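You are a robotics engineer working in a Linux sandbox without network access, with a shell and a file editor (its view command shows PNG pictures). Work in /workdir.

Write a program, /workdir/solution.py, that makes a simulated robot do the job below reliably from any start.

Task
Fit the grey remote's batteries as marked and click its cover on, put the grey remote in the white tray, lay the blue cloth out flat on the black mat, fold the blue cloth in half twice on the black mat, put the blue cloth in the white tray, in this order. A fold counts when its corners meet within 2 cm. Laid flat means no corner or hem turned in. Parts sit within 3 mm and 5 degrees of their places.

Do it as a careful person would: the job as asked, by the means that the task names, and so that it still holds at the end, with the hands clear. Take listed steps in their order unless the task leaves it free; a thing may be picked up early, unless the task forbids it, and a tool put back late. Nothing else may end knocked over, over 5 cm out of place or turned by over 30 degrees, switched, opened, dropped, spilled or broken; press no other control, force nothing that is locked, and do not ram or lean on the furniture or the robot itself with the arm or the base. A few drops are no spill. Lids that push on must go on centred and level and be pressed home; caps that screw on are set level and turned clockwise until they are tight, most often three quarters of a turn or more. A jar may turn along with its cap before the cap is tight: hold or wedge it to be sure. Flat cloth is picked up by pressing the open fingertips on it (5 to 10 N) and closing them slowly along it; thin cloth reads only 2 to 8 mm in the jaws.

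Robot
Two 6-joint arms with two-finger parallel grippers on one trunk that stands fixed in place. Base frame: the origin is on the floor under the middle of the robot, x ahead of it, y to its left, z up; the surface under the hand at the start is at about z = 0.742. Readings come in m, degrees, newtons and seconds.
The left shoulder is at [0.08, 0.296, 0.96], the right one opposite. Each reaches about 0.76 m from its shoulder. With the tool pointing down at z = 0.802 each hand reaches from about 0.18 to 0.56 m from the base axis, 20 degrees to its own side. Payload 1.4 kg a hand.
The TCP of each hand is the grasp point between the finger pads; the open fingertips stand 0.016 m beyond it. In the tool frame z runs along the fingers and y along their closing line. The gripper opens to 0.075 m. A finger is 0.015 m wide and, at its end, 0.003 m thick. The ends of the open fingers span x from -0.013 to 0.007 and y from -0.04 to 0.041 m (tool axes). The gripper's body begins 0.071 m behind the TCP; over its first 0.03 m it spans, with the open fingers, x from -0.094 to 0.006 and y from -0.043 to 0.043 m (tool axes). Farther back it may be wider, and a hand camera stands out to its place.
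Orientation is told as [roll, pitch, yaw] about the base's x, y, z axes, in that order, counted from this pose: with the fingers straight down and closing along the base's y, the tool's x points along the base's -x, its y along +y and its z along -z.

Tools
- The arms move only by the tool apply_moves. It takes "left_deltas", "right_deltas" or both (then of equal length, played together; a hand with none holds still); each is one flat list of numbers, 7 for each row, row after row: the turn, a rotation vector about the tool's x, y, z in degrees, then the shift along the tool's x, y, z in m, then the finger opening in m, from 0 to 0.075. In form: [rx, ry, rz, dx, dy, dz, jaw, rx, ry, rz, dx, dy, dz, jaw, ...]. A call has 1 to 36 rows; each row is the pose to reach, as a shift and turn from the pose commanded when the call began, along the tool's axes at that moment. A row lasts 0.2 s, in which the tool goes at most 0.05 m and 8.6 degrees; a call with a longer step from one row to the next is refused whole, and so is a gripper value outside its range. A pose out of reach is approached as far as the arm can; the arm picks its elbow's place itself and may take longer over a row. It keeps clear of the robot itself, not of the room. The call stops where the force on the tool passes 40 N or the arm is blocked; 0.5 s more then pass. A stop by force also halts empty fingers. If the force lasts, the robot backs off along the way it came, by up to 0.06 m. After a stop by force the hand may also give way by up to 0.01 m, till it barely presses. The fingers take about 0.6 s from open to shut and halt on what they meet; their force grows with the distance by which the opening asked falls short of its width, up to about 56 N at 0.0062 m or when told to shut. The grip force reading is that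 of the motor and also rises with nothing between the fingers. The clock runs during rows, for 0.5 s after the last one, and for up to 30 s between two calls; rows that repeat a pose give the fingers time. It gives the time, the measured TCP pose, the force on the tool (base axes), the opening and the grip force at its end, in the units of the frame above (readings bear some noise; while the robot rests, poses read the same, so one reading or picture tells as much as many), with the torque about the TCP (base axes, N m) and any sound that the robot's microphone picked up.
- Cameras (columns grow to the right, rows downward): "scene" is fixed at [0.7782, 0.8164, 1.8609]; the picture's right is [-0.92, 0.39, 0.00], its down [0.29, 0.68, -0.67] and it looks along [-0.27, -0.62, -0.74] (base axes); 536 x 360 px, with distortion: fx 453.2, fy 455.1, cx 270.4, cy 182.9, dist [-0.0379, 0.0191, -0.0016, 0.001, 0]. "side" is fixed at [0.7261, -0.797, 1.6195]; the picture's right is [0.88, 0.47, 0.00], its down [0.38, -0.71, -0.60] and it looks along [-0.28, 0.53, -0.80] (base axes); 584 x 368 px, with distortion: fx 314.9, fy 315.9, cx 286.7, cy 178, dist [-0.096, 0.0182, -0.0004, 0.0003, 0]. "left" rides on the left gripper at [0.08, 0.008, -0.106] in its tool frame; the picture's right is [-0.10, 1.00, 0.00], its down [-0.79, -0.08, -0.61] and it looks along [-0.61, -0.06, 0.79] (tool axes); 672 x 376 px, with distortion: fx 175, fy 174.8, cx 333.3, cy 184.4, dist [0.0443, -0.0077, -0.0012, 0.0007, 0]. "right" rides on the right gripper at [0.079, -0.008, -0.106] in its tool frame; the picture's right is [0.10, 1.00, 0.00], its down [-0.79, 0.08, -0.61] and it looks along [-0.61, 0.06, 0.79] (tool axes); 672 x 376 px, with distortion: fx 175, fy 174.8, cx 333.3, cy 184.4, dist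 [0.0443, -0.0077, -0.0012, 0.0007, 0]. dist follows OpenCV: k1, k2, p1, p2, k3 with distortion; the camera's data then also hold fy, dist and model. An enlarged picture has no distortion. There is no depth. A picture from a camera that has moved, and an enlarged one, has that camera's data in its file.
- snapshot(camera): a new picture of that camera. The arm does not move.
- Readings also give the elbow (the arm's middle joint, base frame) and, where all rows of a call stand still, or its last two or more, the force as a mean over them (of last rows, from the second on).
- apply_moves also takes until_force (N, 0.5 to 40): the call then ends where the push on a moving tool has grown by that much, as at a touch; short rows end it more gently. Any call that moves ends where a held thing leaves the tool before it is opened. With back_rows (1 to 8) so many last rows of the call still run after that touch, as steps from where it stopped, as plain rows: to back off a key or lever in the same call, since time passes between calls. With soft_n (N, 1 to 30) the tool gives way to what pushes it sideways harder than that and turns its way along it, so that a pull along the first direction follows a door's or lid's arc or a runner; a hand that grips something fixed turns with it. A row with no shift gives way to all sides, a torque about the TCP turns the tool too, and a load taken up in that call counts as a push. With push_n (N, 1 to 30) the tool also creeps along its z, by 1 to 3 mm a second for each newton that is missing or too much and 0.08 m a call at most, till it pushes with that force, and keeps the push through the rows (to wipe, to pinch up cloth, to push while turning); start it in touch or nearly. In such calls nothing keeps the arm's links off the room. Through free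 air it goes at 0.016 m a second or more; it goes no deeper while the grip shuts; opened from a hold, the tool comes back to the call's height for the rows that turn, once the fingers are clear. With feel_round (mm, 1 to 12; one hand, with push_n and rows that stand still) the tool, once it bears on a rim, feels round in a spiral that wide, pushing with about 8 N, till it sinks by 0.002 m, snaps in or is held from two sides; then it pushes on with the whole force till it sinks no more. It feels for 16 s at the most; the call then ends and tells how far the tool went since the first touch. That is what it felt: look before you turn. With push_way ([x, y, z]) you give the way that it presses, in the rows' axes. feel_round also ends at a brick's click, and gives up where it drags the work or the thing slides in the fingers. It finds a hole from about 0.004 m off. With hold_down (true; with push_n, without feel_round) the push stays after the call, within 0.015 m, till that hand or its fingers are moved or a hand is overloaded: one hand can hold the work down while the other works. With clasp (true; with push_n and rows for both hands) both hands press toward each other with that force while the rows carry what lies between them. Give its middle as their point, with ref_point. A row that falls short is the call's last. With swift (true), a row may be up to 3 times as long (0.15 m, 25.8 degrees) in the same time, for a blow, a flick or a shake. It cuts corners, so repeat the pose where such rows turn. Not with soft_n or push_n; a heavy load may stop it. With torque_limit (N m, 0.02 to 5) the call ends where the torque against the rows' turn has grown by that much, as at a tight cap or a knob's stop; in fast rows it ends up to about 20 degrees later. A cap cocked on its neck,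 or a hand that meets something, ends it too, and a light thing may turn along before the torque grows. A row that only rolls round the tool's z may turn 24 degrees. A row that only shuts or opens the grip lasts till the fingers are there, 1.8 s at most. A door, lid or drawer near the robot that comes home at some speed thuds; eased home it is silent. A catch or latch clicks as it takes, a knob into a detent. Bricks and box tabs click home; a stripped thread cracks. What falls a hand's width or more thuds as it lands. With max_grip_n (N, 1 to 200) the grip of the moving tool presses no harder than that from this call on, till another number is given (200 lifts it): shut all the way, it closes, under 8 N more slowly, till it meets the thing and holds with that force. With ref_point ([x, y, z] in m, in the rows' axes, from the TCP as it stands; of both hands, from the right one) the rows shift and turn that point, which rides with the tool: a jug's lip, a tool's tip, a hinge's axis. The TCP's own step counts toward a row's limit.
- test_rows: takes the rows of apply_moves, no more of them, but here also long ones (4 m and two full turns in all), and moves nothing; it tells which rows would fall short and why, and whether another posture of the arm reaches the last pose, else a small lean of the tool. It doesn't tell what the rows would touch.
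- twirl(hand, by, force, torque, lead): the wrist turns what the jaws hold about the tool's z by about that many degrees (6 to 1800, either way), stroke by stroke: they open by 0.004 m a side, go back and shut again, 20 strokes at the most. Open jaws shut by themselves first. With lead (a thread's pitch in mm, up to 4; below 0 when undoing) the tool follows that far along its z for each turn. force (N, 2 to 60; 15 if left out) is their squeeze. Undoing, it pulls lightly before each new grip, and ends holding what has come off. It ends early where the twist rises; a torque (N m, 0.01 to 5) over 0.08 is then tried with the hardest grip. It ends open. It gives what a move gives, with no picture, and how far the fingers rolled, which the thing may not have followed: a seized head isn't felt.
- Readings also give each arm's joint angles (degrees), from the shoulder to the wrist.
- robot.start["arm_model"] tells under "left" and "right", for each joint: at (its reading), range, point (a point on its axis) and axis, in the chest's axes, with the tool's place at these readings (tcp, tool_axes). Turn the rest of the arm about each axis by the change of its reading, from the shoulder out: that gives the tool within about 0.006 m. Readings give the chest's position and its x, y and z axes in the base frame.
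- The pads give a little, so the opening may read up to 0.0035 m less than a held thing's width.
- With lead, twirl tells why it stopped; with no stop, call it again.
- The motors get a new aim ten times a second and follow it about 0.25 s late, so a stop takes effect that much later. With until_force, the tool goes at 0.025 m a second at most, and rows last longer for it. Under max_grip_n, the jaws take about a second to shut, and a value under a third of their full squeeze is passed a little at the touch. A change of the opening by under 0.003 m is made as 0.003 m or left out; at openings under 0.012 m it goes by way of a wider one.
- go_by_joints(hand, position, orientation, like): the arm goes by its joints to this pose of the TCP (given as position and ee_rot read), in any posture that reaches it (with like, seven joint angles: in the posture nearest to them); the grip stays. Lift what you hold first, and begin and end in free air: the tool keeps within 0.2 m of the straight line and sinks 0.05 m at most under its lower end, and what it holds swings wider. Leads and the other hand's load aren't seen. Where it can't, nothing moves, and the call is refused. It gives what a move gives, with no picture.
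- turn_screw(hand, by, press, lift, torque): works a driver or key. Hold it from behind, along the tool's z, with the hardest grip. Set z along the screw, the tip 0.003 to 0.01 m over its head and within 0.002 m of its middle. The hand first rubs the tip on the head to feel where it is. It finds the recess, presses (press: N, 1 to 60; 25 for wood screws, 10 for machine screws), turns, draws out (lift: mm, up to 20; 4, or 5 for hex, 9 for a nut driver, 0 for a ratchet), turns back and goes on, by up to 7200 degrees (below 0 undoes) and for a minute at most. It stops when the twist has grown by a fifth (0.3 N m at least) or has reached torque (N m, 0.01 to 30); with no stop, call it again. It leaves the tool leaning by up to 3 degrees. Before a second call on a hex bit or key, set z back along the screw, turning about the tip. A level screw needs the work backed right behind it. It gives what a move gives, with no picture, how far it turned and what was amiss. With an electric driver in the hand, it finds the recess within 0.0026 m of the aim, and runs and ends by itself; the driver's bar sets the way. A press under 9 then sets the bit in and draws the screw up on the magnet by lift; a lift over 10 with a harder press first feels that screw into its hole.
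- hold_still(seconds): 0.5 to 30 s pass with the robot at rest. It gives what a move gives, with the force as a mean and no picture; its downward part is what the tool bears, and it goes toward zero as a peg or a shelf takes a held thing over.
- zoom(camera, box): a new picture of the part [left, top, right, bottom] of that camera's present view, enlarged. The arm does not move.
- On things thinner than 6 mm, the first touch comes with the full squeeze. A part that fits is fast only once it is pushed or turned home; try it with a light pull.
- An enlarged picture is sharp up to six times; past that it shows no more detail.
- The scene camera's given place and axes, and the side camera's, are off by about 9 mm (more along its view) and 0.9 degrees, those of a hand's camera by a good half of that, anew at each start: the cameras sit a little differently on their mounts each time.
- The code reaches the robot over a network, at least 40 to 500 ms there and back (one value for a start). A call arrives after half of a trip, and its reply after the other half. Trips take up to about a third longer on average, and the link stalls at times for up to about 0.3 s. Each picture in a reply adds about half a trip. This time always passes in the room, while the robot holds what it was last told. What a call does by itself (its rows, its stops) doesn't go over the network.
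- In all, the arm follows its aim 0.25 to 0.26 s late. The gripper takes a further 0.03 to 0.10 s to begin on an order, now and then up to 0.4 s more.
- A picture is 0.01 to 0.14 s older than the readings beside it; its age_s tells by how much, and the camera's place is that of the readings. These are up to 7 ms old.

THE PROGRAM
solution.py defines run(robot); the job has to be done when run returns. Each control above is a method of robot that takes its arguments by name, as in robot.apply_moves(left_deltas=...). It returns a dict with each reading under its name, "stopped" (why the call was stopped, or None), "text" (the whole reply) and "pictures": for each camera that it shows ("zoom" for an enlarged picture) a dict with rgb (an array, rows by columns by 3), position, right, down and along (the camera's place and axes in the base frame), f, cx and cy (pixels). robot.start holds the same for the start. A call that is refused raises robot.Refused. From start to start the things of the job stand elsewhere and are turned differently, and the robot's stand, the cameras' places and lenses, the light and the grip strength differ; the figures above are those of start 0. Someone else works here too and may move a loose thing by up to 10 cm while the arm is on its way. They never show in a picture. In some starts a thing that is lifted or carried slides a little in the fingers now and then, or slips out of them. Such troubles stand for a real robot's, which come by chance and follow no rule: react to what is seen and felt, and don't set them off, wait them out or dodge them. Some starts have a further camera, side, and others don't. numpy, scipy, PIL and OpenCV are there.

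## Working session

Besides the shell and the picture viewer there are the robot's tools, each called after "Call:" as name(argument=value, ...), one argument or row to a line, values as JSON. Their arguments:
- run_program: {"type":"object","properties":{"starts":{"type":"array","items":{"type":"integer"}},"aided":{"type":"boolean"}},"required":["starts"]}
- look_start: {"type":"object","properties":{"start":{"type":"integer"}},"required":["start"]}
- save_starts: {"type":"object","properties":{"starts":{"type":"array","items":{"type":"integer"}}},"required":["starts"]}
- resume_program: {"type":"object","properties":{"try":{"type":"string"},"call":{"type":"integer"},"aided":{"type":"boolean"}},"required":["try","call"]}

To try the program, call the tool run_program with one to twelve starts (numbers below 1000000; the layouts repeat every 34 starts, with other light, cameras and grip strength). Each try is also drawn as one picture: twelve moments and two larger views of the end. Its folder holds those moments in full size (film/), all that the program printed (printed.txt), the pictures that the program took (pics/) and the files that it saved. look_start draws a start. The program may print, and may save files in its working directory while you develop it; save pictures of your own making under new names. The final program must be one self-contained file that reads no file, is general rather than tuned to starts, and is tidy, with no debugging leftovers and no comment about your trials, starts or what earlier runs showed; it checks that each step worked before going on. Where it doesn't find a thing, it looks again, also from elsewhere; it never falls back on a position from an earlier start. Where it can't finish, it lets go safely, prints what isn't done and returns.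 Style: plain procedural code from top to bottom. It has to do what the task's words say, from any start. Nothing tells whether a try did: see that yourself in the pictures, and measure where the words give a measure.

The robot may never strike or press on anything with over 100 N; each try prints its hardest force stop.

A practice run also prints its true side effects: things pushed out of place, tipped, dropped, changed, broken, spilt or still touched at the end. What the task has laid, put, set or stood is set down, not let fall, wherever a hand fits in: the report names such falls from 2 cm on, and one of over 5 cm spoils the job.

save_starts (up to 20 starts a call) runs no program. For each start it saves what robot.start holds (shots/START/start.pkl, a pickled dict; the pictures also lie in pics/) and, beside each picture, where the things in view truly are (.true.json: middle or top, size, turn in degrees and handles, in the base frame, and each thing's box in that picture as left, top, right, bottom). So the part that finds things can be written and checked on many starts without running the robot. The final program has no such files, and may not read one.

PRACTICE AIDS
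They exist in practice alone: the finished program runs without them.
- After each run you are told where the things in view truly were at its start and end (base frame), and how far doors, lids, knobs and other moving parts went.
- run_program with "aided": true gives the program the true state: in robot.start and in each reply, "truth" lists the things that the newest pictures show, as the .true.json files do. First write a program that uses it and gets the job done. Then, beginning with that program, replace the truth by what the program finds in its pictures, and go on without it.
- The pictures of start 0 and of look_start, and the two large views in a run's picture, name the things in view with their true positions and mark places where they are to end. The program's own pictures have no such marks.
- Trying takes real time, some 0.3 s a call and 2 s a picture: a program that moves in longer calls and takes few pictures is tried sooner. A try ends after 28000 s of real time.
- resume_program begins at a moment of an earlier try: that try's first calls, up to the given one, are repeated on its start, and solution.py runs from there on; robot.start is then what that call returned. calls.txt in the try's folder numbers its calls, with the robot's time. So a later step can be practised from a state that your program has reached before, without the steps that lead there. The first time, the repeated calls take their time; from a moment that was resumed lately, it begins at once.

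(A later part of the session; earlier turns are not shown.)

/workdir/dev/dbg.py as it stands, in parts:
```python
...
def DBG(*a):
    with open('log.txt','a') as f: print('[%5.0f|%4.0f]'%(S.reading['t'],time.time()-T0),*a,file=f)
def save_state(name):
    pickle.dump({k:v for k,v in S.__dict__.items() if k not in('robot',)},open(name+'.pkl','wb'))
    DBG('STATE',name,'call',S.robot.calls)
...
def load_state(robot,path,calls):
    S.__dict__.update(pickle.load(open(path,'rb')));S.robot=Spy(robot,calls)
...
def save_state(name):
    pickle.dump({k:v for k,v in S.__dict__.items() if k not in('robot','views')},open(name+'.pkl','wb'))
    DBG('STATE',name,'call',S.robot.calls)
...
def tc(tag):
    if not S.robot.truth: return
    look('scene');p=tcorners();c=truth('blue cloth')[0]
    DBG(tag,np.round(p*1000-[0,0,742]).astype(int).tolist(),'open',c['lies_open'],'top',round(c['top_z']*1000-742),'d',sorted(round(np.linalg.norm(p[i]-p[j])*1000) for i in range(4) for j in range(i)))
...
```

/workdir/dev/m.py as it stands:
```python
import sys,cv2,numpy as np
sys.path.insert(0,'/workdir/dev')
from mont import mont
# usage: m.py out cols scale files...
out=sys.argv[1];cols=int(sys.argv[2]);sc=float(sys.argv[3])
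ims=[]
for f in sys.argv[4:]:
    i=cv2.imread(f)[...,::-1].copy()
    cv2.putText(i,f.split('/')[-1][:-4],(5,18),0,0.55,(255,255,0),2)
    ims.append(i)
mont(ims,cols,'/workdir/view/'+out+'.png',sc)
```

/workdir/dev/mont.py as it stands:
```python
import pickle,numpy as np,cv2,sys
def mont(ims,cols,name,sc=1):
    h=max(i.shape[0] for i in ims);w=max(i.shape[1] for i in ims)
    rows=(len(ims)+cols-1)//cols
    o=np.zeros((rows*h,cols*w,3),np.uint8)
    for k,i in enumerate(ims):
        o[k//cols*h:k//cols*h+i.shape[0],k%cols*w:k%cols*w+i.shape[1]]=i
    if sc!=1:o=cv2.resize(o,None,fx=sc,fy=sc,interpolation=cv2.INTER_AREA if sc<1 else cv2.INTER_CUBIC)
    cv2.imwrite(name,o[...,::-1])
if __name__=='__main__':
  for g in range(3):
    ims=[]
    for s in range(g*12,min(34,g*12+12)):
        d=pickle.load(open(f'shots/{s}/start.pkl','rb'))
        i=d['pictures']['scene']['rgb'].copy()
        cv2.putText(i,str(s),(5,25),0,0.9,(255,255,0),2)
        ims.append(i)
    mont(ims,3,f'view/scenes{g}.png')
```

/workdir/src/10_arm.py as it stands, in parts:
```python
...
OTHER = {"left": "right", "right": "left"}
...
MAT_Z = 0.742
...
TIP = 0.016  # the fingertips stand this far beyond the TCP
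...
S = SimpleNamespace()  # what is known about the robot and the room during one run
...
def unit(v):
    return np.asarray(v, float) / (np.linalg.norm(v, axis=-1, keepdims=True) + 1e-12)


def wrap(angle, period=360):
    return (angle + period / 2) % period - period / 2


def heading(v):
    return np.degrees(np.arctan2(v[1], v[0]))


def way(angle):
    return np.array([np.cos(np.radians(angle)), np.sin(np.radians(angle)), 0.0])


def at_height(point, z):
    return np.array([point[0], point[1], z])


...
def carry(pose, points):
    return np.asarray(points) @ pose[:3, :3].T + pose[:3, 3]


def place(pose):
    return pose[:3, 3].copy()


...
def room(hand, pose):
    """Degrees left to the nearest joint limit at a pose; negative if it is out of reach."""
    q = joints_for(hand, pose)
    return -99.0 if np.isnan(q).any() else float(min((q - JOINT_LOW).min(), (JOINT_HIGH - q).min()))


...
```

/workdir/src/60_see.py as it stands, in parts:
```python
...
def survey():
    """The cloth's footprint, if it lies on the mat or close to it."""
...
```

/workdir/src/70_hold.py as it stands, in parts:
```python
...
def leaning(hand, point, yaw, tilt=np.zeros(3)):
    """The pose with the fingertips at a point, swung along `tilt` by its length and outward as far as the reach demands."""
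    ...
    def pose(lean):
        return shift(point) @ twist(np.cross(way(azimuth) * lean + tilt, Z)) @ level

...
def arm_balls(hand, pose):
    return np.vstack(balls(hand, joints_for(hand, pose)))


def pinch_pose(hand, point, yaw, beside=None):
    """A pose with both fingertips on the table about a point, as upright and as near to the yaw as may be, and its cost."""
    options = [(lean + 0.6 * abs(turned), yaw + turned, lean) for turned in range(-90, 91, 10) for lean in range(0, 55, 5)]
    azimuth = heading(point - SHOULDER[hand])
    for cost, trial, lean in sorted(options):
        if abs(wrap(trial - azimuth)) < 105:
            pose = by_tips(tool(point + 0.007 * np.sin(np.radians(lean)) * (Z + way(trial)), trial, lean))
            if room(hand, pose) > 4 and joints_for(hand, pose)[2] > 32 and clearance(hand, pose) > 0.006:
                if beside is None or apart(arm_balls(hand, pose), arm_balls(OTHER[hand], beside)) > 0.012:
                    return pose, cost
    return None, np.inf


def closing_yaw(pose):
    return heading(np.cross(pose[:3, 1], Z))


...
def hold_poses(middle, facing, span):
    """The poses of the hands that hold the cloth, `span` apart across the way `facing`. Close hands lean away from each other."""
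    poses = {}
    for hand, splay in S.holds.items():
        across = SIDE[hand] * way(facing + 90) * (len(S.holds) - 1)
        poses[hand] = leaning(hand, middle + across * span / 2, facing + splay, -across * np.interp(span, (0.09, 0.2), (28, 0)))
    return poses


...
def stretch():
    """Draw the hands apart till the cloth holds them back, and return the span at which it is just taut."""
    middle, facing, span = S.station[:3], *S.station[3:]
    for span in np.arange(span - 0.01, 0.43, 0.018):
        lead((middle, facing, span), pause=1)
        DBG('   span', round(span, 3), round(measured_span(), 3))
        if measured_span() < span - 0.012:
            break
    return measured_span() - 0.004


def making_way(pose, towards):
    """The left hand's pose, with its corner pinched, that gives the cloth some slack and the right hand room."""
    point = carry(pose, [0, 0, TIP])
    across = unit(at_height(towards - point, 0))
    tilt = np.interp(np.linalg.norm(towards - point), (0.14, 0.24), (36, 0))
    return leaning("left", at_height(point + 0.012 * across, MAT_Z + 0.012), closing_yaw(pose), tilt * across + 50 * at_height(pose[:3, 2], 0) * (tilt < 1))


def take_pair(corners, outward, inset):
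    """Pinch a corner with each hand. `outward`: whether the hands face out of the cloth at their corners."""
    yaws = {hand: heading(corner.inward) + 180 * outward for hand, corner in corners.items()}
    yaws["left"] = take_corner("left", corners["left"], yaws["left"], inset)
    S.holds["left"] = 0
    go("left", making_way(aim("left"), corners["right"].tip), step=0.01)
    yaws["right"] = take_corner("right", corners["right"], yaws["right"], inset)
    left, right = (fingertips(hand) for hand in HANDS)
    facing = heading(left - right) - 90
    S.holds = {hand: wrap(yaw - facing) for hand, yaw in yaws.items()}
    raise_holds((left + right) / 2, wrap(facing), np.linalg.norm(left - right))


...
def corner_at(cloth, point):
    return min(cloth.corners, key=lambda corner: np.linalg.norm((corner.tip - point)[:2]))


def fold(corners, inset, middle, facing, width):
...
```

```bash
cd /workdir; cat src/50_remote.py; cat dev/e9.py; cat dev/b.sh dev/l.sh dev/v.sh
```

```text
# ---------------------------------------------------------------- picking and placing

# For each thing: the pieces that are fitted, the half size, how far a first guess may be off, the scores from which it
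# counts as spotted and as made out, the fingertips' height in its frame, its width in the jaws, their opening and squeeze.
THINGS = {
    "remote": SimpleNamespace(pieces=REMOTE, half=(0.085, 0.024), spread=(4, 4, 3, 0.7, 0.7, 4), score=0.8, share=0.4,
                              tips=0.006, width=0.048, opening=0.064, squeeze=45),
    "cover": SimpleNamespace(pieces=COVER, half=(0.031, 0.024), spread=(4, 4, 3, 1, 1, 4), score=0.62, share=0.6,
                             tips=0.0035, width=0.048, opening=0.06, squeeze=35),
    "battery": SimpleNamespace(pieces=BATTERY, half=(0.025, 0.008), spread=(4, 4, 4, 0.01, 8, 8), score=0.3, share=0.65,
                               tips=-0.0035, width=0.0143, opening=0.026, squeeze=30),
    "tray": SimpleNamespace(pieces=TRAY, half=(0.155, 0.105), spread=(15, 15, 1, 0.2, 0.2, 5), score=0.45, share=0.3)}
CARRY = 0.036  # things are carried this high above the table
WIDE = (0.007, 0.004, 0.002, 0.001, 0.0006)  # the reaches of a fit that starts from a rough guess
TILT = 9  # a part goes into the remote one end first, at this angle


def vantage_poses(hand):
    """Places from which a hand's camera sees its side of the table, the strip along the robot's platform included."""
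    side = SIDE[hand]
    poses = [tool([x, side * y, z], side * yaw, lean) for x, y, z, yaw, lean in (
        (0.34, 0.38, 0.98, -80, 0), (0.37, 0.1, 0.98, 65, 0), (0.3, 0.2, 1.0, -10, 15), (0.4, 0.4, 0.98, 100, 5), (0.38, 0.02, 0.96, -60, 15))]
    return [pose for pose in poses if room(hand, pose) > 1]


def table_cells(views):
    """The cells of the green top and of the mat, without the neighbouring tables."""
    grid = np.dstack([TABLE, np.full(TABLE.shape[:2], TABLE_Z)])
    green = sum(np.nan_to_num(sample(shades_of(view).green, project(view, grid))) > 0.06 for view in views) > 0
    green = cv2.morphologyEx(green.astype(np.uint8), cv2.MORPH_OPEN, np.ones((5, 5))) | within(S.mat, 0.22, 0.22)
    _, labels, stats, _ = cv2.connectedComponentsWithStats(green)
    inside = carry(inv(S.mat), grid[labels == 1 + stats[1:, 4].argmax()])
    low, high = np.percentile(inside, 0.3, axis=0), np.percentile(inside, 99.7, axis=0)
    return within(S.mat @ shift((low + high) / 2), *(high - low)[:2] / 2)


def look_over(side=1):
    """Pictures of the mat and of the table to its left (1) or right (-1) from all cameras, as the arms stand."""
    area = box_corners((0.17, 0.7), (S.mat[1, 3] - 0.25 * side, S.mat[1, 3] + 0.55 * side), [TABLE_Z])
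    return [look_closely(name, area) for name in S.fixed] + [look(hand) for hand in HANDS]


def spot(name, views):
    if name == "tray":
        return spot_tray(views, S.table & ~within(S.mat, 0.2, 0.2))
    if name == "cover":
        return spot_cover(views, S.table, S.place["remote"])
    if name == "battery":
        return spot_battery(views, S.table, [S.place["remote"] @ seat(slot) for slot in S.filled if slot])
    return spot_remote(views, S.table)


def search(hand, name):
    """Find a thing on the table, looking from more and more places."""
    for each in HANDS:
        rise(each, 0.86)
    park(OTHER[hand])
    views = []
    for pose in vantage_poses(hand):
        travel(hand, pose, pause=2)
        views = views + look_over(SIDE[hand])
        for trial in (views, views[-2:]):
            pose, score = spot(name, trial)
            DBG('search', name, np.round(place(pose), 3), round(yaw_of(pose)), round(score, 2))
            if score > THINGS[name].score:
                S.place[name], S.views = pose, trial
                return pose
    raise Failed(f"the {name} was not found")


def frame_of(name, pose, margin=0.012):
    half_x, half_y = np.add(THINGS[name].half, margin)
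    return carry(pose, box_corners((-half_x, half_x), (-half_y, half_y), (0, 0.015)))


def upright(pose, up):
    """A battery's pose rolled about its axis so that its z is nearest to `up`."""
    local = pose[:3, :3].T @ up
    return pose @ turn(0, np.degrees(np.arctan2(-local[1], local[2])))


def make_out(name, view, pose):
    """The pose of a lying thing that fits the picture best, and the share of its edges that agree with it."""
    thing, fits = THINGS[name], []
    for guess in [pose] + [pose @ shift(sum(SLEEVE), 0, 0) @ turn(2, 180)] * (name == "battery"):
        guess = line_up([view], thing.pieces, guess, 0.012, (-6, -3, 0, 3, 6))
        fits.append(fit_pose([view], thing.pieces, guess, thing.spread, WIDE))
    if name == "remote":
        fits.append(fit_pose([view], thing.pieces, fit_pose([view], [LABEL], guess, thing.spread, WIDE)[0], thing.spread, WIDE[2:]))
    DBG('  fit', name, [round(float(f[1]), 2) for f in fits])
    return max(fits, key=lambda fit: fit[1] + (0.6 * cap_shows(view, fit[0]) if name == "battery" else 0))


def first(options, complaint):
    for option in options:
        return option
    raise Failed(complaint)


def can_lower(hand, pose):
    return all(reachable(hand, shift(0, 0, up) @ pose) for up in (0, 0.025, 0.05))


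def grasps(hand, name, pose):
    """The poses from which the hand can take a thing, the plainest first."""
    thing, found = THINGS[name], []
    for flip, pitch, roll in box_corners((0, 180), range(-36, 37, 6), range(-24, 25, 8) if name == "battery" else [0]):
        lift = 0.006 * abs(np.sin(np.radians(pitch))) + 0.005 * abs(np.sin(np.radians(roll)))
        grasp = pose @ shift(-0.004 if name == "remote" else 0, 0, 0) @ turn(0, roll) @ shift(0, 0, thing.tips + lift)
        grasp = grasp @ by_tips(tool([0, 0, 0], flip, pitch))
        q = joints_for(hand, grasp)
        if not np.isnan(q).any():
            found.append((abs(pitch) + 0.8 * abs(roll) + 0.03 * abs(q[5]) + 0.5 * max(40 - q[2], 0), grasp))
    found.sort(key=lambda entry: entry[0])
    return (grasp for _, grasp in found if can_lower(hand, grasp))


def in_hand(name, grasp, pose):
    held = inv(grasp) @ pose
    return upright(held, -Z) if name == "battery" else held


def plan(hand, name, pose, goals):
    """A grasp of the thing at `pose` with which the hand can also set it at one of the goals, and that goal."""
    for grasp in grasps(hand, name, pose) if len(goals) else ():
        for goal in goals:
            down = goal @ inv(in_hand(name, grasp, pose))
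            label_in_view = name != "cover" or down[:3, 0] @ S.place["remote"][:3, 0] < 0
            tilts = [0] if name == "remote" else [0, TILT, -TILT]
            if label_in_view and all(can_lower(hand, down @ turn(1, tilt)) for tilt in tilts):
                return grasp, goal
    return None, None


def look_pose(hand, grasp, back, height):
    """A pose above a grasp from which the camera has a clear sight of the thing."""
    pose = shift(0, 0, height) @ grasp @ shift(back, 0, 0)
    pose = shift(max(0.2 - place(pose @ mount(hand))[0], 0), 0, 0) @ pose
    inward = unit(at_height(SHOULDER[hand] - place(pose), 0))
    options = (shift(k * inward) @ pose for k in (0, 0.015, -0.015, 0.03, -0.03, 0.05, -0.05))
    return first((option for option in options if reachable(hand, option, 2)), f"the {hand} hand cannot look there")


def sight(hand, name, goals=()):
    """Go over a thing and measure its pose closely, searching anew if it is no longer where it was seen."""
    for _ in range(3):
        pose = search(hand, name) if S.place.get(name) is None else S.place[name]
        grasp = plan(hand, name, pose, goals)[0]
        if grasp is None:
            grasp = first(grasps(hand, name, pose), f"the {hand} hand cannot take the {name}")
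        rise(hand, 0.8)
        glide(hand, look_pose(hand, grasp, 0.03 if name == "remote" else 0, 0.055), THINGS[name].opening, pause=2)
        view = look_closely(hand, frame_of(name, pose))
        pose, share = make_out(name, view, pose)
        keep_fit(view, [(pose, name)])
        S.place[name] = pose if share > THINGS[name].share else None
        if S.place[name] is not None:
            return view
    raise Failed(f"the {name} could not be made out closely")


def holds(hand, name):
    return THINGS[name].width - 0.005 < gap(hand) < THINGS[name].width + 0.003


def pick(hand, name, grasp):
    """Take up the thing that has just been sighted."""
    thing, pose = THINGS[name], S.place[name]
    S.place[name] = None
    glide(hand, shift(0, 0, 0.035) @ grasp)
    go(hand, shift(0, 0, 0.018) @ grasp, step=0.01, pause=1)
    settle(hand, shift(0, 0, 0.018) @ grasp, 0.0015, 3)
    view = look_closely(hand, frame_of(name, pose))
    again, share = fit_pose([view], thing.pieces, pose, np.multiply(thing.spread, 0.4))
    keep_fit(view, [(again, name)]); DBG('  again', np.round(place(inv(pose) @ again) * 1000, 1), round(share, 2))
    in_sight = np.isfinite(sample(shades_of(view).light, project(view, frame_of(name, pose, -0.004)))).mean() > 0.7
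    if in_sight and share < thing.share / 2:
        raise Failed(f"the {name} has moved")
    go(hand, grasp, step=0.006, pause=1)
    settle(hand, grasp, 0.0018, 2); show(hand, 'at grasp')
    if place(now(hand))[2] - grasp[2, 3] > 0.0035:
        raise Failed(f"a finger landed on something beside the {name}")
    grip(hand, 0, 1, max_grip_n=thing.squeeze)
    held = inv(now(hand)) @ pose
    held[1, 3] = 0
    S.load = SimpleNamespace(hand=hand, name=name, held=upright(held, -Z) if name == "battery" else held, back=now(hand))
    if not (holds(hand, name) and go(hand, shift(0, 0, CARRY) @ aim(hand), step=0.012) and holds(hand, name)):
        raise Failed(f"the {name} did not come up in the fingers")


def check_load():
    if not holds(S.load.hand, S.load.name):
        raise Failed(f"the {S.load.name} slipped out of the fingers")


def release(wider=0.01):
    hand, S.load, width = S.load.hand, None, THINGS[S.load.name].width
    grip(hand, width + wider, 1)
    rise(hand, 0.8)
    resync(hand)


def put_down(goal):
    """Carry the held thing to a place, see how it lies in the fingers by now, and set it down."""
    load = S.load
    glide(load.hand, shift(0, 0, CARRY) @ goal @ inv(load.held), pause=1)
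    check_load()
    pose = now(load.hand) @ load.held
    view = look_closely(load.hand, frame_of(load.name, pose))
    pose, share = fit_pose([view], THINGS[load.name].pieces, pose, (5, 0.5, 2, 0.3, 3, 0.7), WIDE)
    keep_fit(view, [(pose, load.name)]); DBG('  slid', np.round(place(inv(load.held) @ inv(now(load.hand)) @ pose) * 1000, 1))
    if share > THINGS[load.name].share / 2 and load.name != "battery":
        load.held = inv(now(load.hand)) @ pose
    down = goal @ inv(load.held)
    go(load.hand, shift(0, 0, 0.026) @ down, shift(0, 0, -0.002) @ down, step=0.008, pause=1); show(load.hand, 'put down')
    check_load()
    S.place[load.name] = goal
    release()


def recover():
    """After a mishap: take what is still held back to where it came from, let go and lift the hands clear."""
    load = S.load
    if load and holds(load.hand, load.name):
        try:
            rise(load.hand, load.back[2, 3] - TIP + CARRY)
            glide(load.hand, shift(0, 0, CARRY) @ load.back)
            go(load.hand, load.back, step=0.008, pause=1)
        except Failed as trouble:
            print(trouble)
    if load:
        release()
    for hand in HANDS:
        rise(hand, 0.84)


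def attempt(step, *arguments, tries=5):
    """Do a step, starting it afresh after each mishap."""
    for _ in range(tries):
        try:
            return step(*arguments)
        except Failed as trouble:
            print(f"{trouble}; trying again"); DBG('MISHAP', trouble)
            recover()
    raise Failed(f"too many mishaps")


def work_spots(name):
    """Free places on the mat for a thing, lying across the left arm's reach, the handiest first."""
    taken = overhead(S.views, MAT_Z + 0.006)[3] < -0.3
    taken &= within(S.mat, 0.2, 0.2) & ~within(S.place[name], *np.add(THINGS[name].half, 0.02))
    if name != "remote" and S.place.get("remote") is not None:
        taken |= within(S.place["remote"], 0.095, 0.035)
    taken = np.insert(TABLE[cv2.erode(taken.astype(np.uint8), np.ones((3, 3))) > 0], 2, 0, 1)
    half, spots = np.array(THINGS[name].half), []
    for x, y, turned in box_corners(*[np.arange(-0.18, 0.19, 0.02)] * 2, (-110, -90, -70, 70, 90, 110)):
        point = carry(S.mat, [x, y, 0.007 if name == "battery" else 0])
        pose = shift(point) @ turn(2, heading(point - SHOULDER["left"]) + turned)
        if np.abs(carry(inv(S.mat), frame_of(name, pose, 0.008))[:, :2]).max() < MAT_SIZE / 2:
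            spots.append((np.hypot(point[0] - 0.36, point[1] - 0.02) + 0.001 * abs(abs(turned) - 90), pose))
    spots.sort(key=lambda entry: entry[0])
    return [pose for _, pose in spots[:400] if not (np.abs(carry(inv(pose), taken)[:, :2]) < half + 0.025).all(1).any()][:30]


def move_to_mat(hand, name):
    """Move the thing that has just been sighted to a handy place on the mat."""
    grasp, goal = plan(hand, name, S.place[name], work_spots(name))
    if grasp is None:
        raise Failed(f"there is no free place for the {name}")
    pick(hand, name, grasp)
    put_down(goal)


def fetch(hand, name, goals):
    """Take a thing up so that it can be set at one of the goals, shifting it to a handier place first if need be."""
    for _ in range(2):
        sight(hand, name, goals)
        grasp, goal = plan(hand, name, S.place[name], goals)
        if grasp is not None:
            pick(hand, name, grasp)
            return goal
        move_to_mat(hand, name)
    raise Failed(f"the {name} cannot be taken in a fitting way")


# ---------------------------------------------------------------- the remote

def seat(slot):
    """A battery's place in the slot (1 or -1), turned as that slot's marks say."""
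    return shift(BAY, slot * SLOT, SEAT) @ turn(2, 0 if S.marks[slot] > 0 else 180)


def handy(remote):
    """Whether the remote lies wholly on the mat, with room for the left hand to work on it from either end."""
    on_mat = np.abs(carry(inv(S.mat), frame_of("remote", remote, 0))[:, :2]).max() < MAT_SIZE / 2
    bay = remote @ shift(BAY, 0, 0.03)
    return on_mat and all(can_lower("left", bay @ tool([0, 0, 0], flip)) for flip in (0, 180))


def ready_remote():
    """Sight the remote and, if it doesn't lie handy, move it."""
    view = sight("left", "remote")
    if not handy(S.place["remote"]):
        move_to_mat("left", "remote")
        view = sight("left", "remote")
    return view


def read_slots():
    """Read the way round that each slot's drawing asks for, looking from more places till it is plain."""
    view = ready_remote()
    S.marks = {1: 0.0, -1: 0.0}
    for flip, back in ((0, 0), (180, 0), (0, 0.03), (180, 0.03), (0, -0.03)):
        for slot in S.marks:
            S.marks[slot] += read_marks(view, S.place["remote"], slot)
        DBG('marks', S.marks)
        if min(np.abs(list(S.marks.values()))) > 0.12:
            return
        glide("left", look_pose("left", S.place["remote"] @ tool([BAY, 0, 0.025], flip), back, 0.04), pause=2)
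        view = look_closely("left", frame_of("remote", S.place["remote"]))
        S.place["remote"], _ = make_out("remote", view, S.place["remote"])
    raise Failed("the marks in the remote could not be read")


def without(view, name, pose):
    """The same view, with what a held thing hides left out."""
    mask = np.zeros(view.rgb.shape[:2], np.uint8)
    half_x, half_y = THINGS[name].half
    cover_up(mask, view, carry(pose, box_corners((-half_x, half_x), (-half_y, half_y), (-0.006, 0.006) if name == "battery" else (0, 0.012))))
    seen = SimpleNamespace(pale=np.where(cv2.dilate(mask, np.ones((5, 5))), np.nan, shades_of(view).pale))
    return SimpleNamespace(pose=view.pose, lens=view.lens, shades=seen)


def look_past_load():
    """Pictures of the held part and the remote under it: one with the part, and all of them without it."""
    load, remote = S.load, S.place["remote"]
    part = now(load.hand) @ load.held
    frames = [np.vstack([frame_of(load.name, part, 0.005), carry(remote, box_corners((0.005, 0.09), (-0.025, 0.025), [0.015]))])]
    if load.name == "cover":
        frames.append(carry(remote, box_corners((-0.06, 0.01), (-0.02, 0.02), [0.022])))
    views = [look_closely(load.hand, frame) for frame in frames]
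    return views[0], [without(view, load.name, part) for view in views]


def locate_remote(views, guess, reach):
    """The remote's pose under the held part. The cover hides the bay, so there the label leads."""
    spread = (2, 2, 1.5, 0.3, 0.3, 1.5)
    if S.load.name == "cover":
        guess, _ = fit_pose(views, [LABEL], line_up(views, [LABEL], guess, reach, (-3, 0, 3)), spread)
        return fit_pose(views, OPEN_REMOTE, guess, spread, (0.0012, 0.0006))
    return fit_pose(views, OPEN_REMOTE, line_up(views, OPEN_REMOTE, guess, reach, (-3, 0, 3)), spread, (0.002, 0.001, 0.0006))


def measure_both(goal):
    """Measure the held part and the remote under it in the same picture."""
    load = S.load
    check_load()
    view, bare = look_past_load()
    part, share = fit_pose([view], THINGS[load.name].pieces, now(load.hand) @ load.held, (3, 0.5, 1, 0.3, 2, 1), WIDE)
    remote, agreed = locate_remote(bare, S.place["remote"], 0.006)
    keep_fit(view, [(part, load.name), (remote, 'remote')])
    DBG('  over remote', np.round(place(inv(S.place['remote']) @ remote) * 1000, 1), round(agreed, 2), 'held', np.round(place(inv(now(load.hand)) @ part) * 1000, 1), round(share, 2))
    if share < 0.28 or agreed < 0.35:
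        S.place["remote"] = None
        raise Failed(f"the {load.name} or the remote is not where it should be")
    load.held, S.place["remote"] = in_hand(load.name, now(load.hand), part), remote


def over(goal, along, height, tilt):
    """The tool pose that holds the load near its place on the remote, with the end toward the remote's +x tilted down."""
    middle = shift(place(goal))
    return S.place["remote"] @ shift(along, 0, height) @ middle @ turn(1, tilt) @ inv(middle) @ goal @ inv(S.load.held)


def snapped():
    return any("snap" in sound or "click" in sound for sound in S.heard)


def lay_in(goal, short, force):
    """Dip one end of the held part into the bay, slide it up to the bay's end, level it, press on it and let go."""
    hand = S.load.hand
    glide(hand, over(goal, -short, 0.036, 0))
    go(hand, over(goal, -short, 0.028, TILT), step=0.008, pause=1)
    measure_both(goal)
    go(hand, over(goal, -short, 0.019, TILT), step=0.005, pause=1)
    settle(hand, over(goal, -short, 0.019, TILT), 0.0008, 4)
    S.heard.clear()
    go(hand, over(goal, -short, 0.0105, TILT), step=0.003, pause=1); rec('dipped', goal)
    go(hand, over(goal, 0.003, 0.0105, TILT), step=0.002); rec('slid', goal)
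    go(hand, *(over(goal, 0.003 + 0.002 * k, 0.0105 - 0.006 * k, TILT * (1 - k)) for k in np.linspace(0.2, 1, 5))); rec('level', goal)
    go(hand, over(goal, 0.003, -0.003, 0), step=0.002, pause=1); rec('down', goal)
    press(hand, force)
    press(hand, 0); rec('pressed %d' % force, goal)
    release(0.005)


def thumb(point, opening, force):
    """Press on a point of the remote with the fingertips."""
    poses = [S.place["remote"] @ shift(point) @ by_tips(tool([0, 0, 0], flip)) @ shift(0.003, 0, 0) for flip in (0, 180)]
    pose = min(poses, key=lambda pose: np.linalg.norm(twist_of(inv(aim("left")) @ pose)) + 999 * (not can_lower("left", pose)))
    glide("left", shift(0, 0, 0.03) @ pose, opening)
    go("left", shift(0, 0, 0.012) @ pose, step=0.006, pause=1)
    settle("left", shift(0, 0, 0.012) @ pose, 0.001, 4)
    go("left", shift(0, 0, -0.004) @ pose, step=0.003, pause=1); show("left", 'thumb')
    press("left", force); show("left", 'pressing')
    press("left", 0)
    rise("left", 0.8)
    resync("left")


def laid_at(view, name, goal):
    """The pose of a part that was laid into the remote, or None, and how far its ends are from their places, in mm."""
    there, pieces = S.place["remote"] @ goal, THINGS[name].pieces
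    spread = (1, 1, 4, 0.01, 3, 2) if name == "battery" else (2, 3, 3, 2, 3, 2)
    guesses = [line_up([view], pieces, shift(0, 0, up) @ there, 0.004) for up in (0, 0.006)]
    pose, share = max((fit_pose([view], pieces, guess, spread, WIDE[2:]) for guess in guesses), key=lambda fit: fit[1])
    ends = np.outer((-1, 1), X) * THINGS[name].half[0]
    off = 1000 * np.abs(carry(inv(there) @ pose, ends) - ends).max(0)
    keep_fit(view, [(pose, name), (S.place["remote"], 'remote')]); DBG('  fitted', name, np.round(place(inv(there) @ pose) * 1000, 1), np.round(off, 1), round(share, 2), snapped()); tparts()
    return pose if share > 0.3 else None, off


def fit_part(name, slot):
    """Lay a battery into its slot (1 or -1) or the cover on the bay (0), and press it till it has clicked home."""
    goals, short, force, top, opening = (([seat(slot)], 0.0035, 8, SEAT + RADIUS, 0.005) if slot else
                                         ([LID, LID @ turn(2, 180)], 0.006, 18, 0.022, 0.025))
    if S.place.get("remote") is None:
        ready_remote()
    if slot not in S.filled:
        goal = fetch("left", name, [S.place["remote"] @ goal for goal in goals])
        lay_in(inv(S.place["remote"]) @ goal, short, force)
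        S.filled.append(slot)
    for presses in range(4):
        pose, off = laid_at(ready_remote(), name, goals[0])
        looks_home = pose is not None and (off[1] if slot and snapped() else off.max()) < 2.5
        if looks_home and presses >= (1 if snapped() else 3):
            return
        if presses == 3 or not snapped() and (pose is None or off[1] > 3 or off[2] > 12 - 4 * min(presses, 1)):
            break
        thumb([BAY, slot * SLOT, top], opening, 20 + 2 * presses)
    if not snapped():
        S.filled.remove(slot)
        S.place[name] = pose
    raise Failed(f"the {name} is not home")


def see_tray(guess):
    """The tray's pose as the cameras now show it, with its x toward the end that is nearer to the right arm."""
    views = look_over(-1)
    guesses = [guess, spot("tray", views)[0]]
    tray, share = max((fit_pose(views, TRAY, guess, THINGS["tray"].spread, (0.025, 0.012, 0.006)) for guess in guesses), key=lambda fit: fit[1])
    keep_fit(views[-1], [(tray, 'tray')]); DBG('tray', place(tray), yaw_of(tray), share)
    if share < THINGS["tray"].share:
        raise Failed("the tray could not be made out")
    S.place["tray"] = tray if tray[:3, 0] @ (SHOULDER["right"] - place(tray)) > 0 else tray @ turn(2, 180)
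    return S.place["tray"]


def find_tray():
    """Spot the tray and fit its outline from above."""
    tray = search("right", "tray")
    reach = unit(at_height(place(tray) - SHOULDER["right"], 0))
    options = (tool(at_height(place(tray) - reach * back, z), heading(reach), 5) for back in (0.03, 0.06, 0.1, 0.14) for z in (1.0, 0.95))
    travel("right", first((pose for pose in options if reachable("right", pose)), "the tray is out of reach"), pause=2)
    return see_tray(tray)


def tray_has_moved():
    before = S.place["tray"]
    corners = frame_of("tray", before), frame_of("tray", see_tray(before))
    return np.linalg.norm(corners[0][:, None] - corners[1], axis=2).min(1).max() > 0.016


def stow_remote():
    """Set the remote across one end of the tray, the near one if the arm can."""
    tray = find_tray()
    goals = [tray @ shift(along, 0, 0.004) @ turn(2, yaw) for along in (0.103, 0.09, -0.103, 0.075, -0.08) for yaw in (90, -90)]
    for goals in (goals[:2], goals[:6], goals):
        if S.place.get("remote") is None:
            search("right", "remote")
        if plan("right", "remote", S.place["remote"], goals)[0] is not None:
            break
    goal = fetch("right", "remote", goals)
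    glide("right", shift(0, 0, CARRY) @ goal @ inv(S.load.held), pause=1)
    if tray_has_moved():
        raise Failed("the tray has moved")
    put_down(goal)
    sight("right", "remote")
    inside = carry(inv(see_tray(tray)), frame_of("remote", S.place["remote"], 0))
    DBG('in tray', np.round(inside[::2], 3).tolist())
    if (np.abs(inside) > [0.155, 0.105, 0.03]).any():
        raise Failed("the remote does not lie in the tray")


@guard
def run(robot):
    st=int(os.getcwd().split('start')[-1])
    begin(Spy(robot));get_bearings();save_state('cal')
    S.place={};S.filled=[];S.load=None;S.table=table_cells(look_over())
    attempt(read_slots)
    for slot in(1,-1): attempt(fit_part,'battery',slot)
    save_state('two')
    attempt(fit_part,'cover',0);save_state('closed')
    attempt(stow_remote);park('right');save_state('stowed')
    search('right','remote')
#!/bin/bash
cd /workdir; cat "$@" > solution.py; python3 -m py_compile solution.py
#!/bin/bash
# l.sh [regex of lines to keep] : filtered logs of last run
cd /workdir; date; N=$(ls -d runs/*|tail -1|cut -c1-8); for R in $(ls -d $N*); do echo "== $R"; grep -E "${1:-.}" $R/log.txt | grep -v -E '^ *(File|try: f)|~~|\^\^' | sed -E 's/^\[ *([0-9]+)\|[ 0-9]+\]/\1/; s/np.float(32|64)//g; s/ +/ /g; s/\.0\b//g' | cut -c1-${W:-150} | tail -${T:-80}; done
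#!/bin/bash
# v.sh glob cols scale : log + montage of last run(s)
cd /workdir; date; N=$(ls -d runs/*|tail -1|cut -c1-8); for R in $(ls -d $N*); do echo $R; cat $R/log.txt | cut -c1-${W:-220} | tail -${T:-60}; done
if [ -n "$1" ]; then python3 dev/m.py a ${2:-3} ${3:-0.8} $(ls $N*/$1.png | grep -v film.png); fi
```

```bash
cd /workdir; python3 - <<'E'
import re
p='src/70_hold.py';s=open(p).read()
s=s.replace("arm_balls(OTHER[hand], beside)) > 0.012:","arm_balls(OTHER[hand], beside)) > -0.008:")
s=s.replace('''        poses[hand] = leaning(hand, middle + across * span / 2, facing + splay, -across * np.interp(span, (0.09, 0.2), (28, 0)))''',
'''        poses[hand] = leaning(hand, middle + across * span / 2, facing + splay, -across * np.interp(span, (0.1, 0.22), (32, 0)))''')
s=s.replace("for span in np.arange(span - 0.01, 0.43, 0.018):","for span in np.arange(span, 0.43, 0.018):")
a=s.index('def making_way');b=s.index('def take_pair')
s=s[:a]+'''def making_way(pose, towards):
    """The left hand's pose, with its corner pinched, that gives the cloth some slack and the right hand room."""
    point = carry(pose, [0, 0, TIP])
    across = unit(at_height(towards - point, 0))
    close = np.interp(np.linalg.norm(towards - point), (0.16, 0.24), (1, 0))
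    yaw = closing_yaw(pose) + close * wrap(heading(across) + 75 - closing_yaw(pose))
    tilt = 45 * close * across + 50 * (1 - close) * at_height(pose[:3, 2], 0)
    return leaning("left", at_height(point + 0.008 * across, MAT_Z + 0.014), yaw, tilt)


'''+s[b:]
s=s.replace("S.holds = {hand: wrap(yaw - facing) for hand, yaw in yaws.items()}","S.holds = {hand: wrap(yaw - facing) for hand, yaw in yaws.items()}; DBG('splays', S.holds, facing, np.linalg.norm(left - right))")
open(p,'w').write(s)
E
cat > dev/e7.py <<'E'
@guard
def run(robot):
    load_state(robot,'/workdir/runs/059_start1/half.pkl',271)
    c=survey();m=at_height(place(S.mat),MAT_Z);tc('half')
    near=corner_at(c,np.array([.305,.058,0]));far=corner_at(c,np.array([.305,.058,0])+.155*way(35))
    fold({'left':far,'right':near},.021,m,0,.15)
    c=survey();tc('quarter');save_state('quarter')
E
dev/b.sh src/[1-7]*.py dev/dbg.py dev/e7.py
```

```text
(no output)
```

Call:
resume_program(
  try="059_start1",
  call=271,
  aided=true,
)

```text
start 1: the program ran to its end; ended at 465 s after 62 calls; force stops 0; side effects: none; picture: runs/063_start1/film.png
truly, at the start (base frame, m): grey remote middle [0.362, 0.299, 0.751], turned -94.0 degrees; red battery middle [0.269, 0.489, 0.747], turned 28.0 degrees; red battery middle [0.223, 0.281, 0.747], turned -67.0 degrees; battery cover middle [0.288, 0.243, 0.746], turned -81.0 degrees; white tray top [0.485, -0.418, 0.744], turned -67.0 degrees; blue cloth middle [0.549, 0.351, 0.757], its own corners [[0.447, 0.368, 0.741], [0.49, 0.269, 0.741], [0.627, 0.377, 0.741], [0.498, 0.445, 0.747]], 30% lying open; black mat top [0.436, -0.03, 0.742], turned -90.0 degrees; battery rest middle [0.269, 0.35, 0.745], turned -90.0 degrees
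truly, at the end (base frame, m): grey remote middle [0.362, 0.299, 0.751], turned -94.0 degrees; red battery middle [0.269, 0.489, 0.747], turned 28.0 degrees; red battery middle [0.223, 0.281, 0.747], turned -67.0 degrees; battery cover middle [0.288, 0.243, 0.746], turned -81.0 degrees; white tray top [0.485, -0.418, 0.744], turned -67.0 degrees; blue cloth middle [0.446, -0.01, 0.753], its own corners [[0.397, -0.097, 0.743], [0.413, -0.07, 0.756], [0.355, -0.013, 0.743], [0.407, -0.114, 0.754]], 26% lying open; black mat top [0.436, -0.03, 0.742], turned -90.0 degrees; battery rest middle [0.269, 0.35, 0.745], turned -90.0 degrees; white tray middle [0.485, -0.418, 0.752], turned -67.0 degrees
```

```bash
cd /workdir; W=230 dev/v.sh '[ms]0*' 4 0.55
```

```text
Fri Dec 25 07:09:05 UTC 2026
runs/063_start1
[  388| 158] SURVEY 1 area 0.47 [(0, 93, 5), (1, 92, 2), (2, 86, 2), (3, 96, 3)]
[  388| 159] half [[305, 58, 15], [301, 58, 10], [457, -211, 7], [447, -202, 2]] open 0.48 top 24 d [6, 14, 296, 298, 309, 311]
[  409| 202]   nip left 0.06 gap 0.0031
[  422| 246]    >> call 299 ['stopped in row 6 (right hand): the held thing left the tool; the commanded pose is now the measured one']
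[  435| 280]   nip right 0.06 gap 0.0032
[  435| 280] splays {'left': np.float64(-38.46566389040771), 'right': np.float64(51.74709994590481)} -67.11357383026974 0.07108643534322741
[  437| 286] taken [[316, 77, 92], [334, 72, 100], [448, -174, 5], [422, -156, 1]] open 0.37 top 134 d [20, 31, 264, 272, 287, 296]
[  442| 297]    span 0.071 0.079
[  443| 299]    span 0.089 0.091
[  444| 301]    span 0.107 0.096
[  444| 304]    span 0.125 0.1
[  444| 304] hung [[275, -115, 323], [287, -101, 332], [333, -72, 38], [306, -135, 83]] open 0.09 top 355 d [21, 82, 243, 252, 294, 299]
[  454| 330] draped [[388, -115, 59], [400, -101, 67], [356, -37, 1], [408, -130, 12]] open 0.26 top 101 d [20, 53, 63, 102, 103, 108]
[  454| 331] spots {'left': array([0.4016, 0.0268, 0.744 ]), 'right': array([ 0.4236, -0.1078,  0.744 ])} 0.13633095716208765 0.09609039195335944
[  457| 338] placed [[408, -111, 7], [418, -95, 15], [356, -37, 1], [408, -131, 12]] open 0.25 top 50 d [20, 21, 37, 87, 91, 108]
[  464| 351] SURVEY 13 area 0.24 [(0, 98, 2), (1, 99, 3), (2, 146, 3), (3, 139, 1), (4, 77, 4), (5, 179, 131), (6, 107, 2)]
[  464| 352] quarter [[398, -114, 1], [414, -87, 14], [357, -30, 1], [408, -131, 12]] open 0.26 top 57 d [23, 34, 44, 82, 94, 114]
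[  464| 352] STATE quarter call 333
```

View /workdir/view/a.png

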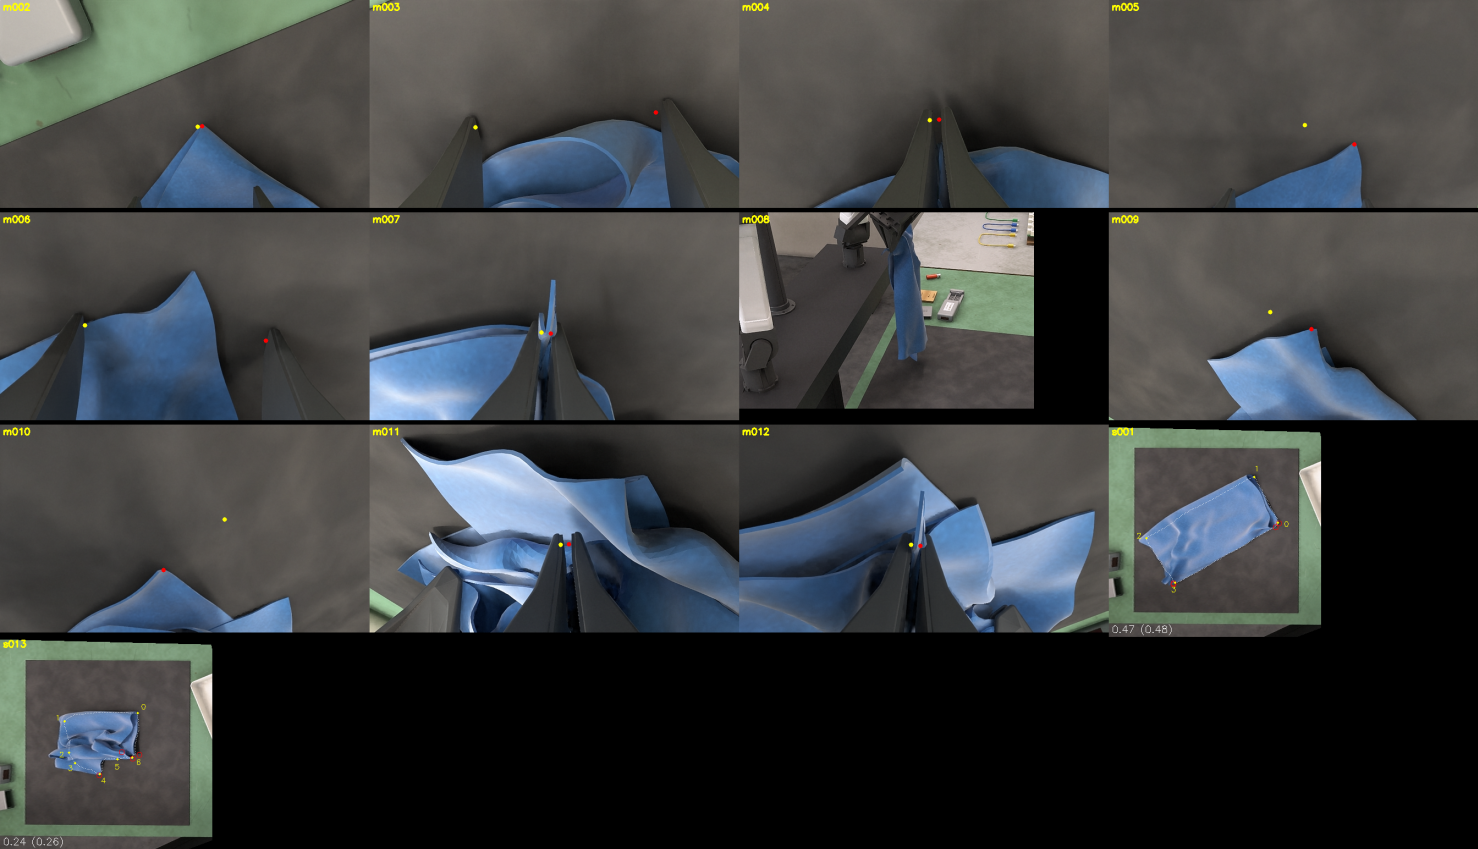

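```bash
cd /workdir; for r in 021 022 023 024; do echo == $r; ls runs/${r}_start1 | tr '\n' ' '; cut -c1-230 runs/${r}_start1/log.txt | grep -v '>>' | tail -12; done
```

```text
== 021
calls.txt film film.png log.txt pa.png pa.view pb.png pb.view pc.png pc.view pics printed.txt quarter.pkl r0.png r0.view r1.png r1.view r2.png r2.view r3.png r3.view r5.png r5.sv r6.png r6.view solution.py vr5.png [  364| 197] [ 0.41   -0.2024  0.744 ]
[  382| 226] PINCH right 0.05 [('touch', [1.0, 1.0, -1.0], 0.0508, 0.0), ('closed', [1.0, 10.0, -2.0], 0.009, 11.0), ('firm', [1.0, 10.0, -2.0], 0.0058, 43.9), ('lifted', [3.0, 6.0, 11.0], 0.0056, 43.0)]
[  382| 226]  cloth [[0.354, 0.103, 0.746], [0.349, 0.111, 0.748], [0.35, -0.198, 0.756], [0.332, -0.184, 0.755]] open 0.46 top 0.776
[  384| 232]  cloth [[0.354, 0.103, 0.746], [0.349, 0.112, 0.746], [0.357, -0.161, 0.851], [0.337, -0.152, 0.838]] open 0.4 top 0.869
[  388| 240]  cloth [[0.402, -0.184, 0.784], [0.417, -0.202, 0.783], [0.372, -0.238, 1.057], [0.355, -0.235, 1.047]] open 0.08 top 1.113
[  392| 250]  cloth [[0.355, -0.181, 0.75], [0.376, -0.187, 0.743], [0.368, 0.036, 0.819], [0.351, 0.032, 0.824]] open 0.4 top 0.854
[  396| 259]  cloth [[0.354, -0.181, 0.75], [0.376, -0.187, 0.743], [0.346, -0.181, 0.751], [0.334, -0.177, 0.744]] open 0.26 top 0.784
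[  401| 266] r5 area 0.24 [(0, [0.379, -0.188], 150, 7.1, 0.51), (1, [0.47, -0.182], 116, 1.4, 0.55), (2, [0.505, -0.147], 96, 2.0, 0.33), (3, [0.487, -0.047], 103, 3.0, 0.64), (4, [0.332, -0.038], 92, 2.9, 0.35), (5, [0.335, -0.1
[  401| 266]  cloth [[0.354, -0.182, 0.749], [0.376, -0.187, 0.743], [0.344, -0.18, 0.751], [0.334, -0.176, 0.743]] open 0.26 top 0.784
[  401| 266] STATE quarter call 275
== 022
calls.txt film film.png log.txt pa.png pa.view pb.png pb.view pc.png pc.view pics printed.txt quarter.pkl r1.png r1.view r2.png r2.view r3.png r3.view r4.png r4.view r5.png r5.sv r6.png r6.view solution.py vr5.png [  364|   3] [0.4279 0.1091 0.744 ] [ 0.4103 -0.2023  0.744 ]
[  364|   3] [ -0.5896 -23.9951  -2.7738]
[  388|  56] PINCH right 0.04 [('touch', [-0.0, 1.0, 2.0], 0.04, 0.0), ('closed', [7.0, 1.0, 1.0], 0.0025, 18.6), ('firm', [7.0, 1.0, 1.0], 0.0022, 56.2), ('lifted', [9.0, 2.0, 8.0], 0.0022, 56.1)]
[  388|  56]  cloth [[0.4, 0.134, 0.754], [0.351, 0.112, 0.75], [0.342, -0.199, 0.75], [0.328, -0.167, 0.743]] open 0.48 top 0.771
[  393|  72]  cloth [[0.342, -0.196, 0.777], [0.319, -0.034, 0.743], [0.342, -0.199, 0.749], [0.32, -0.166, 0.743]] open 0.28 top 0.788
[  395|  76]  cloth [[0.341, -0.212, 0.768], [0.319, -0.034, 0.743], [0.342, -0.199, 0.748], [0.32, -0.166, 0.743]] open 0.29 top 0.787
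[  400|  82] r5 area 0.27 [(0, [0.479, -0.205], 90, 1.0, 0.23), (1, [0.493, -0.072], 100, 0.8, 0.56), (2, [0.348, -0.014], 103, 0.7, 0.64), (3, [0.324, -0.043], 114, 1.1, 0.28), (4, [0.321, -0.164], 118, 1.1, 0.12), (5, [0.343, -0
[  400|  82]  cloth [[0.34, -0.222, 0.754], [0.319, -0.034, 0.743], [0.341, -0.199, 0.747], [0.32, -0.166, 0.743]] open 0.29 top 0.785
[  400|  82] STATE quarter call 273
== 023
calls.txt film film.png log.txt pa.png pa.view pb.png pb.view pc.png pc.view pd.png pd.view pics printed.txt qa.png qa.view qb.png qb.view qc.png qc.view qd.png qd.view solution.py [  364|   4]  cloth [[0.355, 0.104, 0.746], [0.35, 0.112, 0.747], [0.342, -0.199, 0.749], [0.336, -0.175, 0.744]] open 0.48 top 0.763
[  376|  25] SCOOP left 0.05 4 1.0 lean 0 [('touch', [-1.0, 0.0, -0.0], 0.0509, 0.1), ('push', [-1.0, 0.0, -0.0], 0.0509, 0.1), ('closed', [-11.0, -9.0, -0.0], 0.0022, 55.7), ('lifted', [-11.0, -9.0, 9.0], 0.0022, 55.4)]
[  377|  29]  cloth [[0.387, 0.1, 0.806], [0.355, 0.093, 0.783], [0.342, -0.199, 0.75], [0.331, -0.17, 0.743]] open 0.43 top 0.817
[  384|  39]  cloth [[0.375, 0.127, 0.743], [0.353, 0.112, 0.752], [0.342, -0.199, 0.75], [0.331, -0.17, 0.743]] open 0.48 top 0.766
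[  394|  61] SCOOP right 0.05 4 1.0 lean 0 [('touch', [-2.0, 0.0, 0.0], 0.0509, 0.1), ('push', [-3.0, -0.0, 0.0], 0.0508, 0.0), ('closed', [-10.0, 8.0, 2.0], 0.0023, 46.8), ('lifted', [-13.0, 7.0, 10.0], 0.0023, 46.6)]
[  395|  64]  cloth [[0.373, 0.123, 0.747], [0.353, 0.112, 0.752], [0.351, -0.178, 0.8], [0.331, -0.177, 0.772]] open 0.44 top 0.815
[  402|  73]  cloth [[0.373, 0.123, 0.747], [0.353, 0.111, 0.752], [0.35, -0.201, 0.747], [0.321, -0.18, 0.743]] open 0.48 top 0.764
== 024
calls.txt film film.png log.txt pics printed.txt solution.py [  393|  18] left 0 [0.7 1.  2.8] [-5.9, 2.6, -0.1] [-0.01, -0.05, -0.02] cmd-q [ 0.15  0.13  0.33 -0.46  0.44  0.13] q-q0 [-0.15 -0.13 -0.33  0.46 -0.44 -0.13]
[  395|  19] left 3 [-0.6  2.4  1. ] [0.3, -0.1, 6.7] [-0.04, 0.07, -0.02] cmd-q [ 0.13  2.54  0.95 -0.07  0.18  0.18] q-q0 [-0.13 -0.19  0.1   0.32 -0.11 -0.19]
[  397|  20] left 6 [-0.8  2.5  0.5] [2.6, -0.4, 9.9] [0.15, 0.02, 0.0] cmd-q [0.13 3.74 1.55 0.45 0.34 0.16] q-q0 [-0.13 -0.3   0.43  0.06 -0.21 -0.19]
[  399|  22] left 10 [-1.2  2.7  0.1] [1.3, 0.8, 14.1] [0.01, 0.04, 0.04] cmd-q [0.11 5.18 2.21 0.74 0.26 0.12] q-q0 [-0.11 -0.26  0.52  0.1  -0.05 -0.16]
[  401|  23] left 16 [-2.9  6.4 -0.5] [3.5, 1.1, 20.1] [-0.27, 0.01, -0.01] cmd-q [ 0.45  6.92  4.15  0.02 -0.28  0.36] q-q0 [-0.45  0.19 -0.3   1.34  0.63 -0.43]
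[  403|  24] left 6 [-0.9  3.2  0.4] [-0.3, 0.5, 9.5] [0.08, 0.03, 0.01] cmd-q [ 0.22  3.38  2.32 -0.18  0.29  0.05] q-q0 [-0.22  0.07 -0.34  0.69 -0.16 -0.07]
[  415|  32] left 0 [-0.6  1.5 -0.6] [0.7, 0.3, 0.4] [-0.01, 0.0, -0.05] cmd-q [ 0.07 -0.17  0.02 -0.22  0.12 -0.06] q-q0 [-0.07  0.17 -0.02  0.22 -0.12  0.06]
[  417|  33] left 3 [-5.1  5.7 -0.8] [-0.2, 2.5, 6.7] [-0.05, -0.11, 0.04] cmd-q [ 0.09  1.33  0.51 -1.77  0.68  0.02] q-q0 [-0.09  0.11  0.11  1.52  0.18 -0.  ]
[  420|  34] left 6 [-6.   6.7 -0.9] [0.2, 0.9, 12.3] [-0.02, -0.16, 0.05] cmd-q [ 0.18  2.37  1.1  -2.23  1.5   0.14] q-q0 [-0.18  0.16  0.15  1.73  0.23 -0.1 ]
[  422|  35] left 10 [-7.1  8.  -1.4] [0.1, 1.0, 16.3] [-0.12, -0.27, 0.07] cmd-q [ 0.24  3.35  1.51 -2.37  2.55  0.32] q-q0 [-0.24  0.03  0.46  1.54  0.34 -0.26]
[  423|  36] left 16 [-7.2  8.1 -1.5] [-0.6, 2.7, 22.5] [-0.22, -0.39, 0.11] cmd-q [ 0.31  4.55  2.18 -2.88  4.27  0.33] q-q0 [-0.31  0.1   0.46  1.56  0.36 -0.23]
[  425|  37] left 6 [-7.3  8.1 -1.3] [-1.2, 2.3, 11.8] [-0.08, -0.26, 0.08] cmd-q [ 0.22  2.52  0.84 -2.21  1.38  0.18] q-q0 [-0.22  0.01  0.4   1.71  0.35 -0.14]
```

```bash
cd /workdir; python3 dev/m.py a 4 0.62 runs/021_start1/{pa,pb,pc,r1,r2,r3,r6}.png runs/022_start1/{r1,r2,r3,r4,r6}.png
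```

```text
(no output)
```

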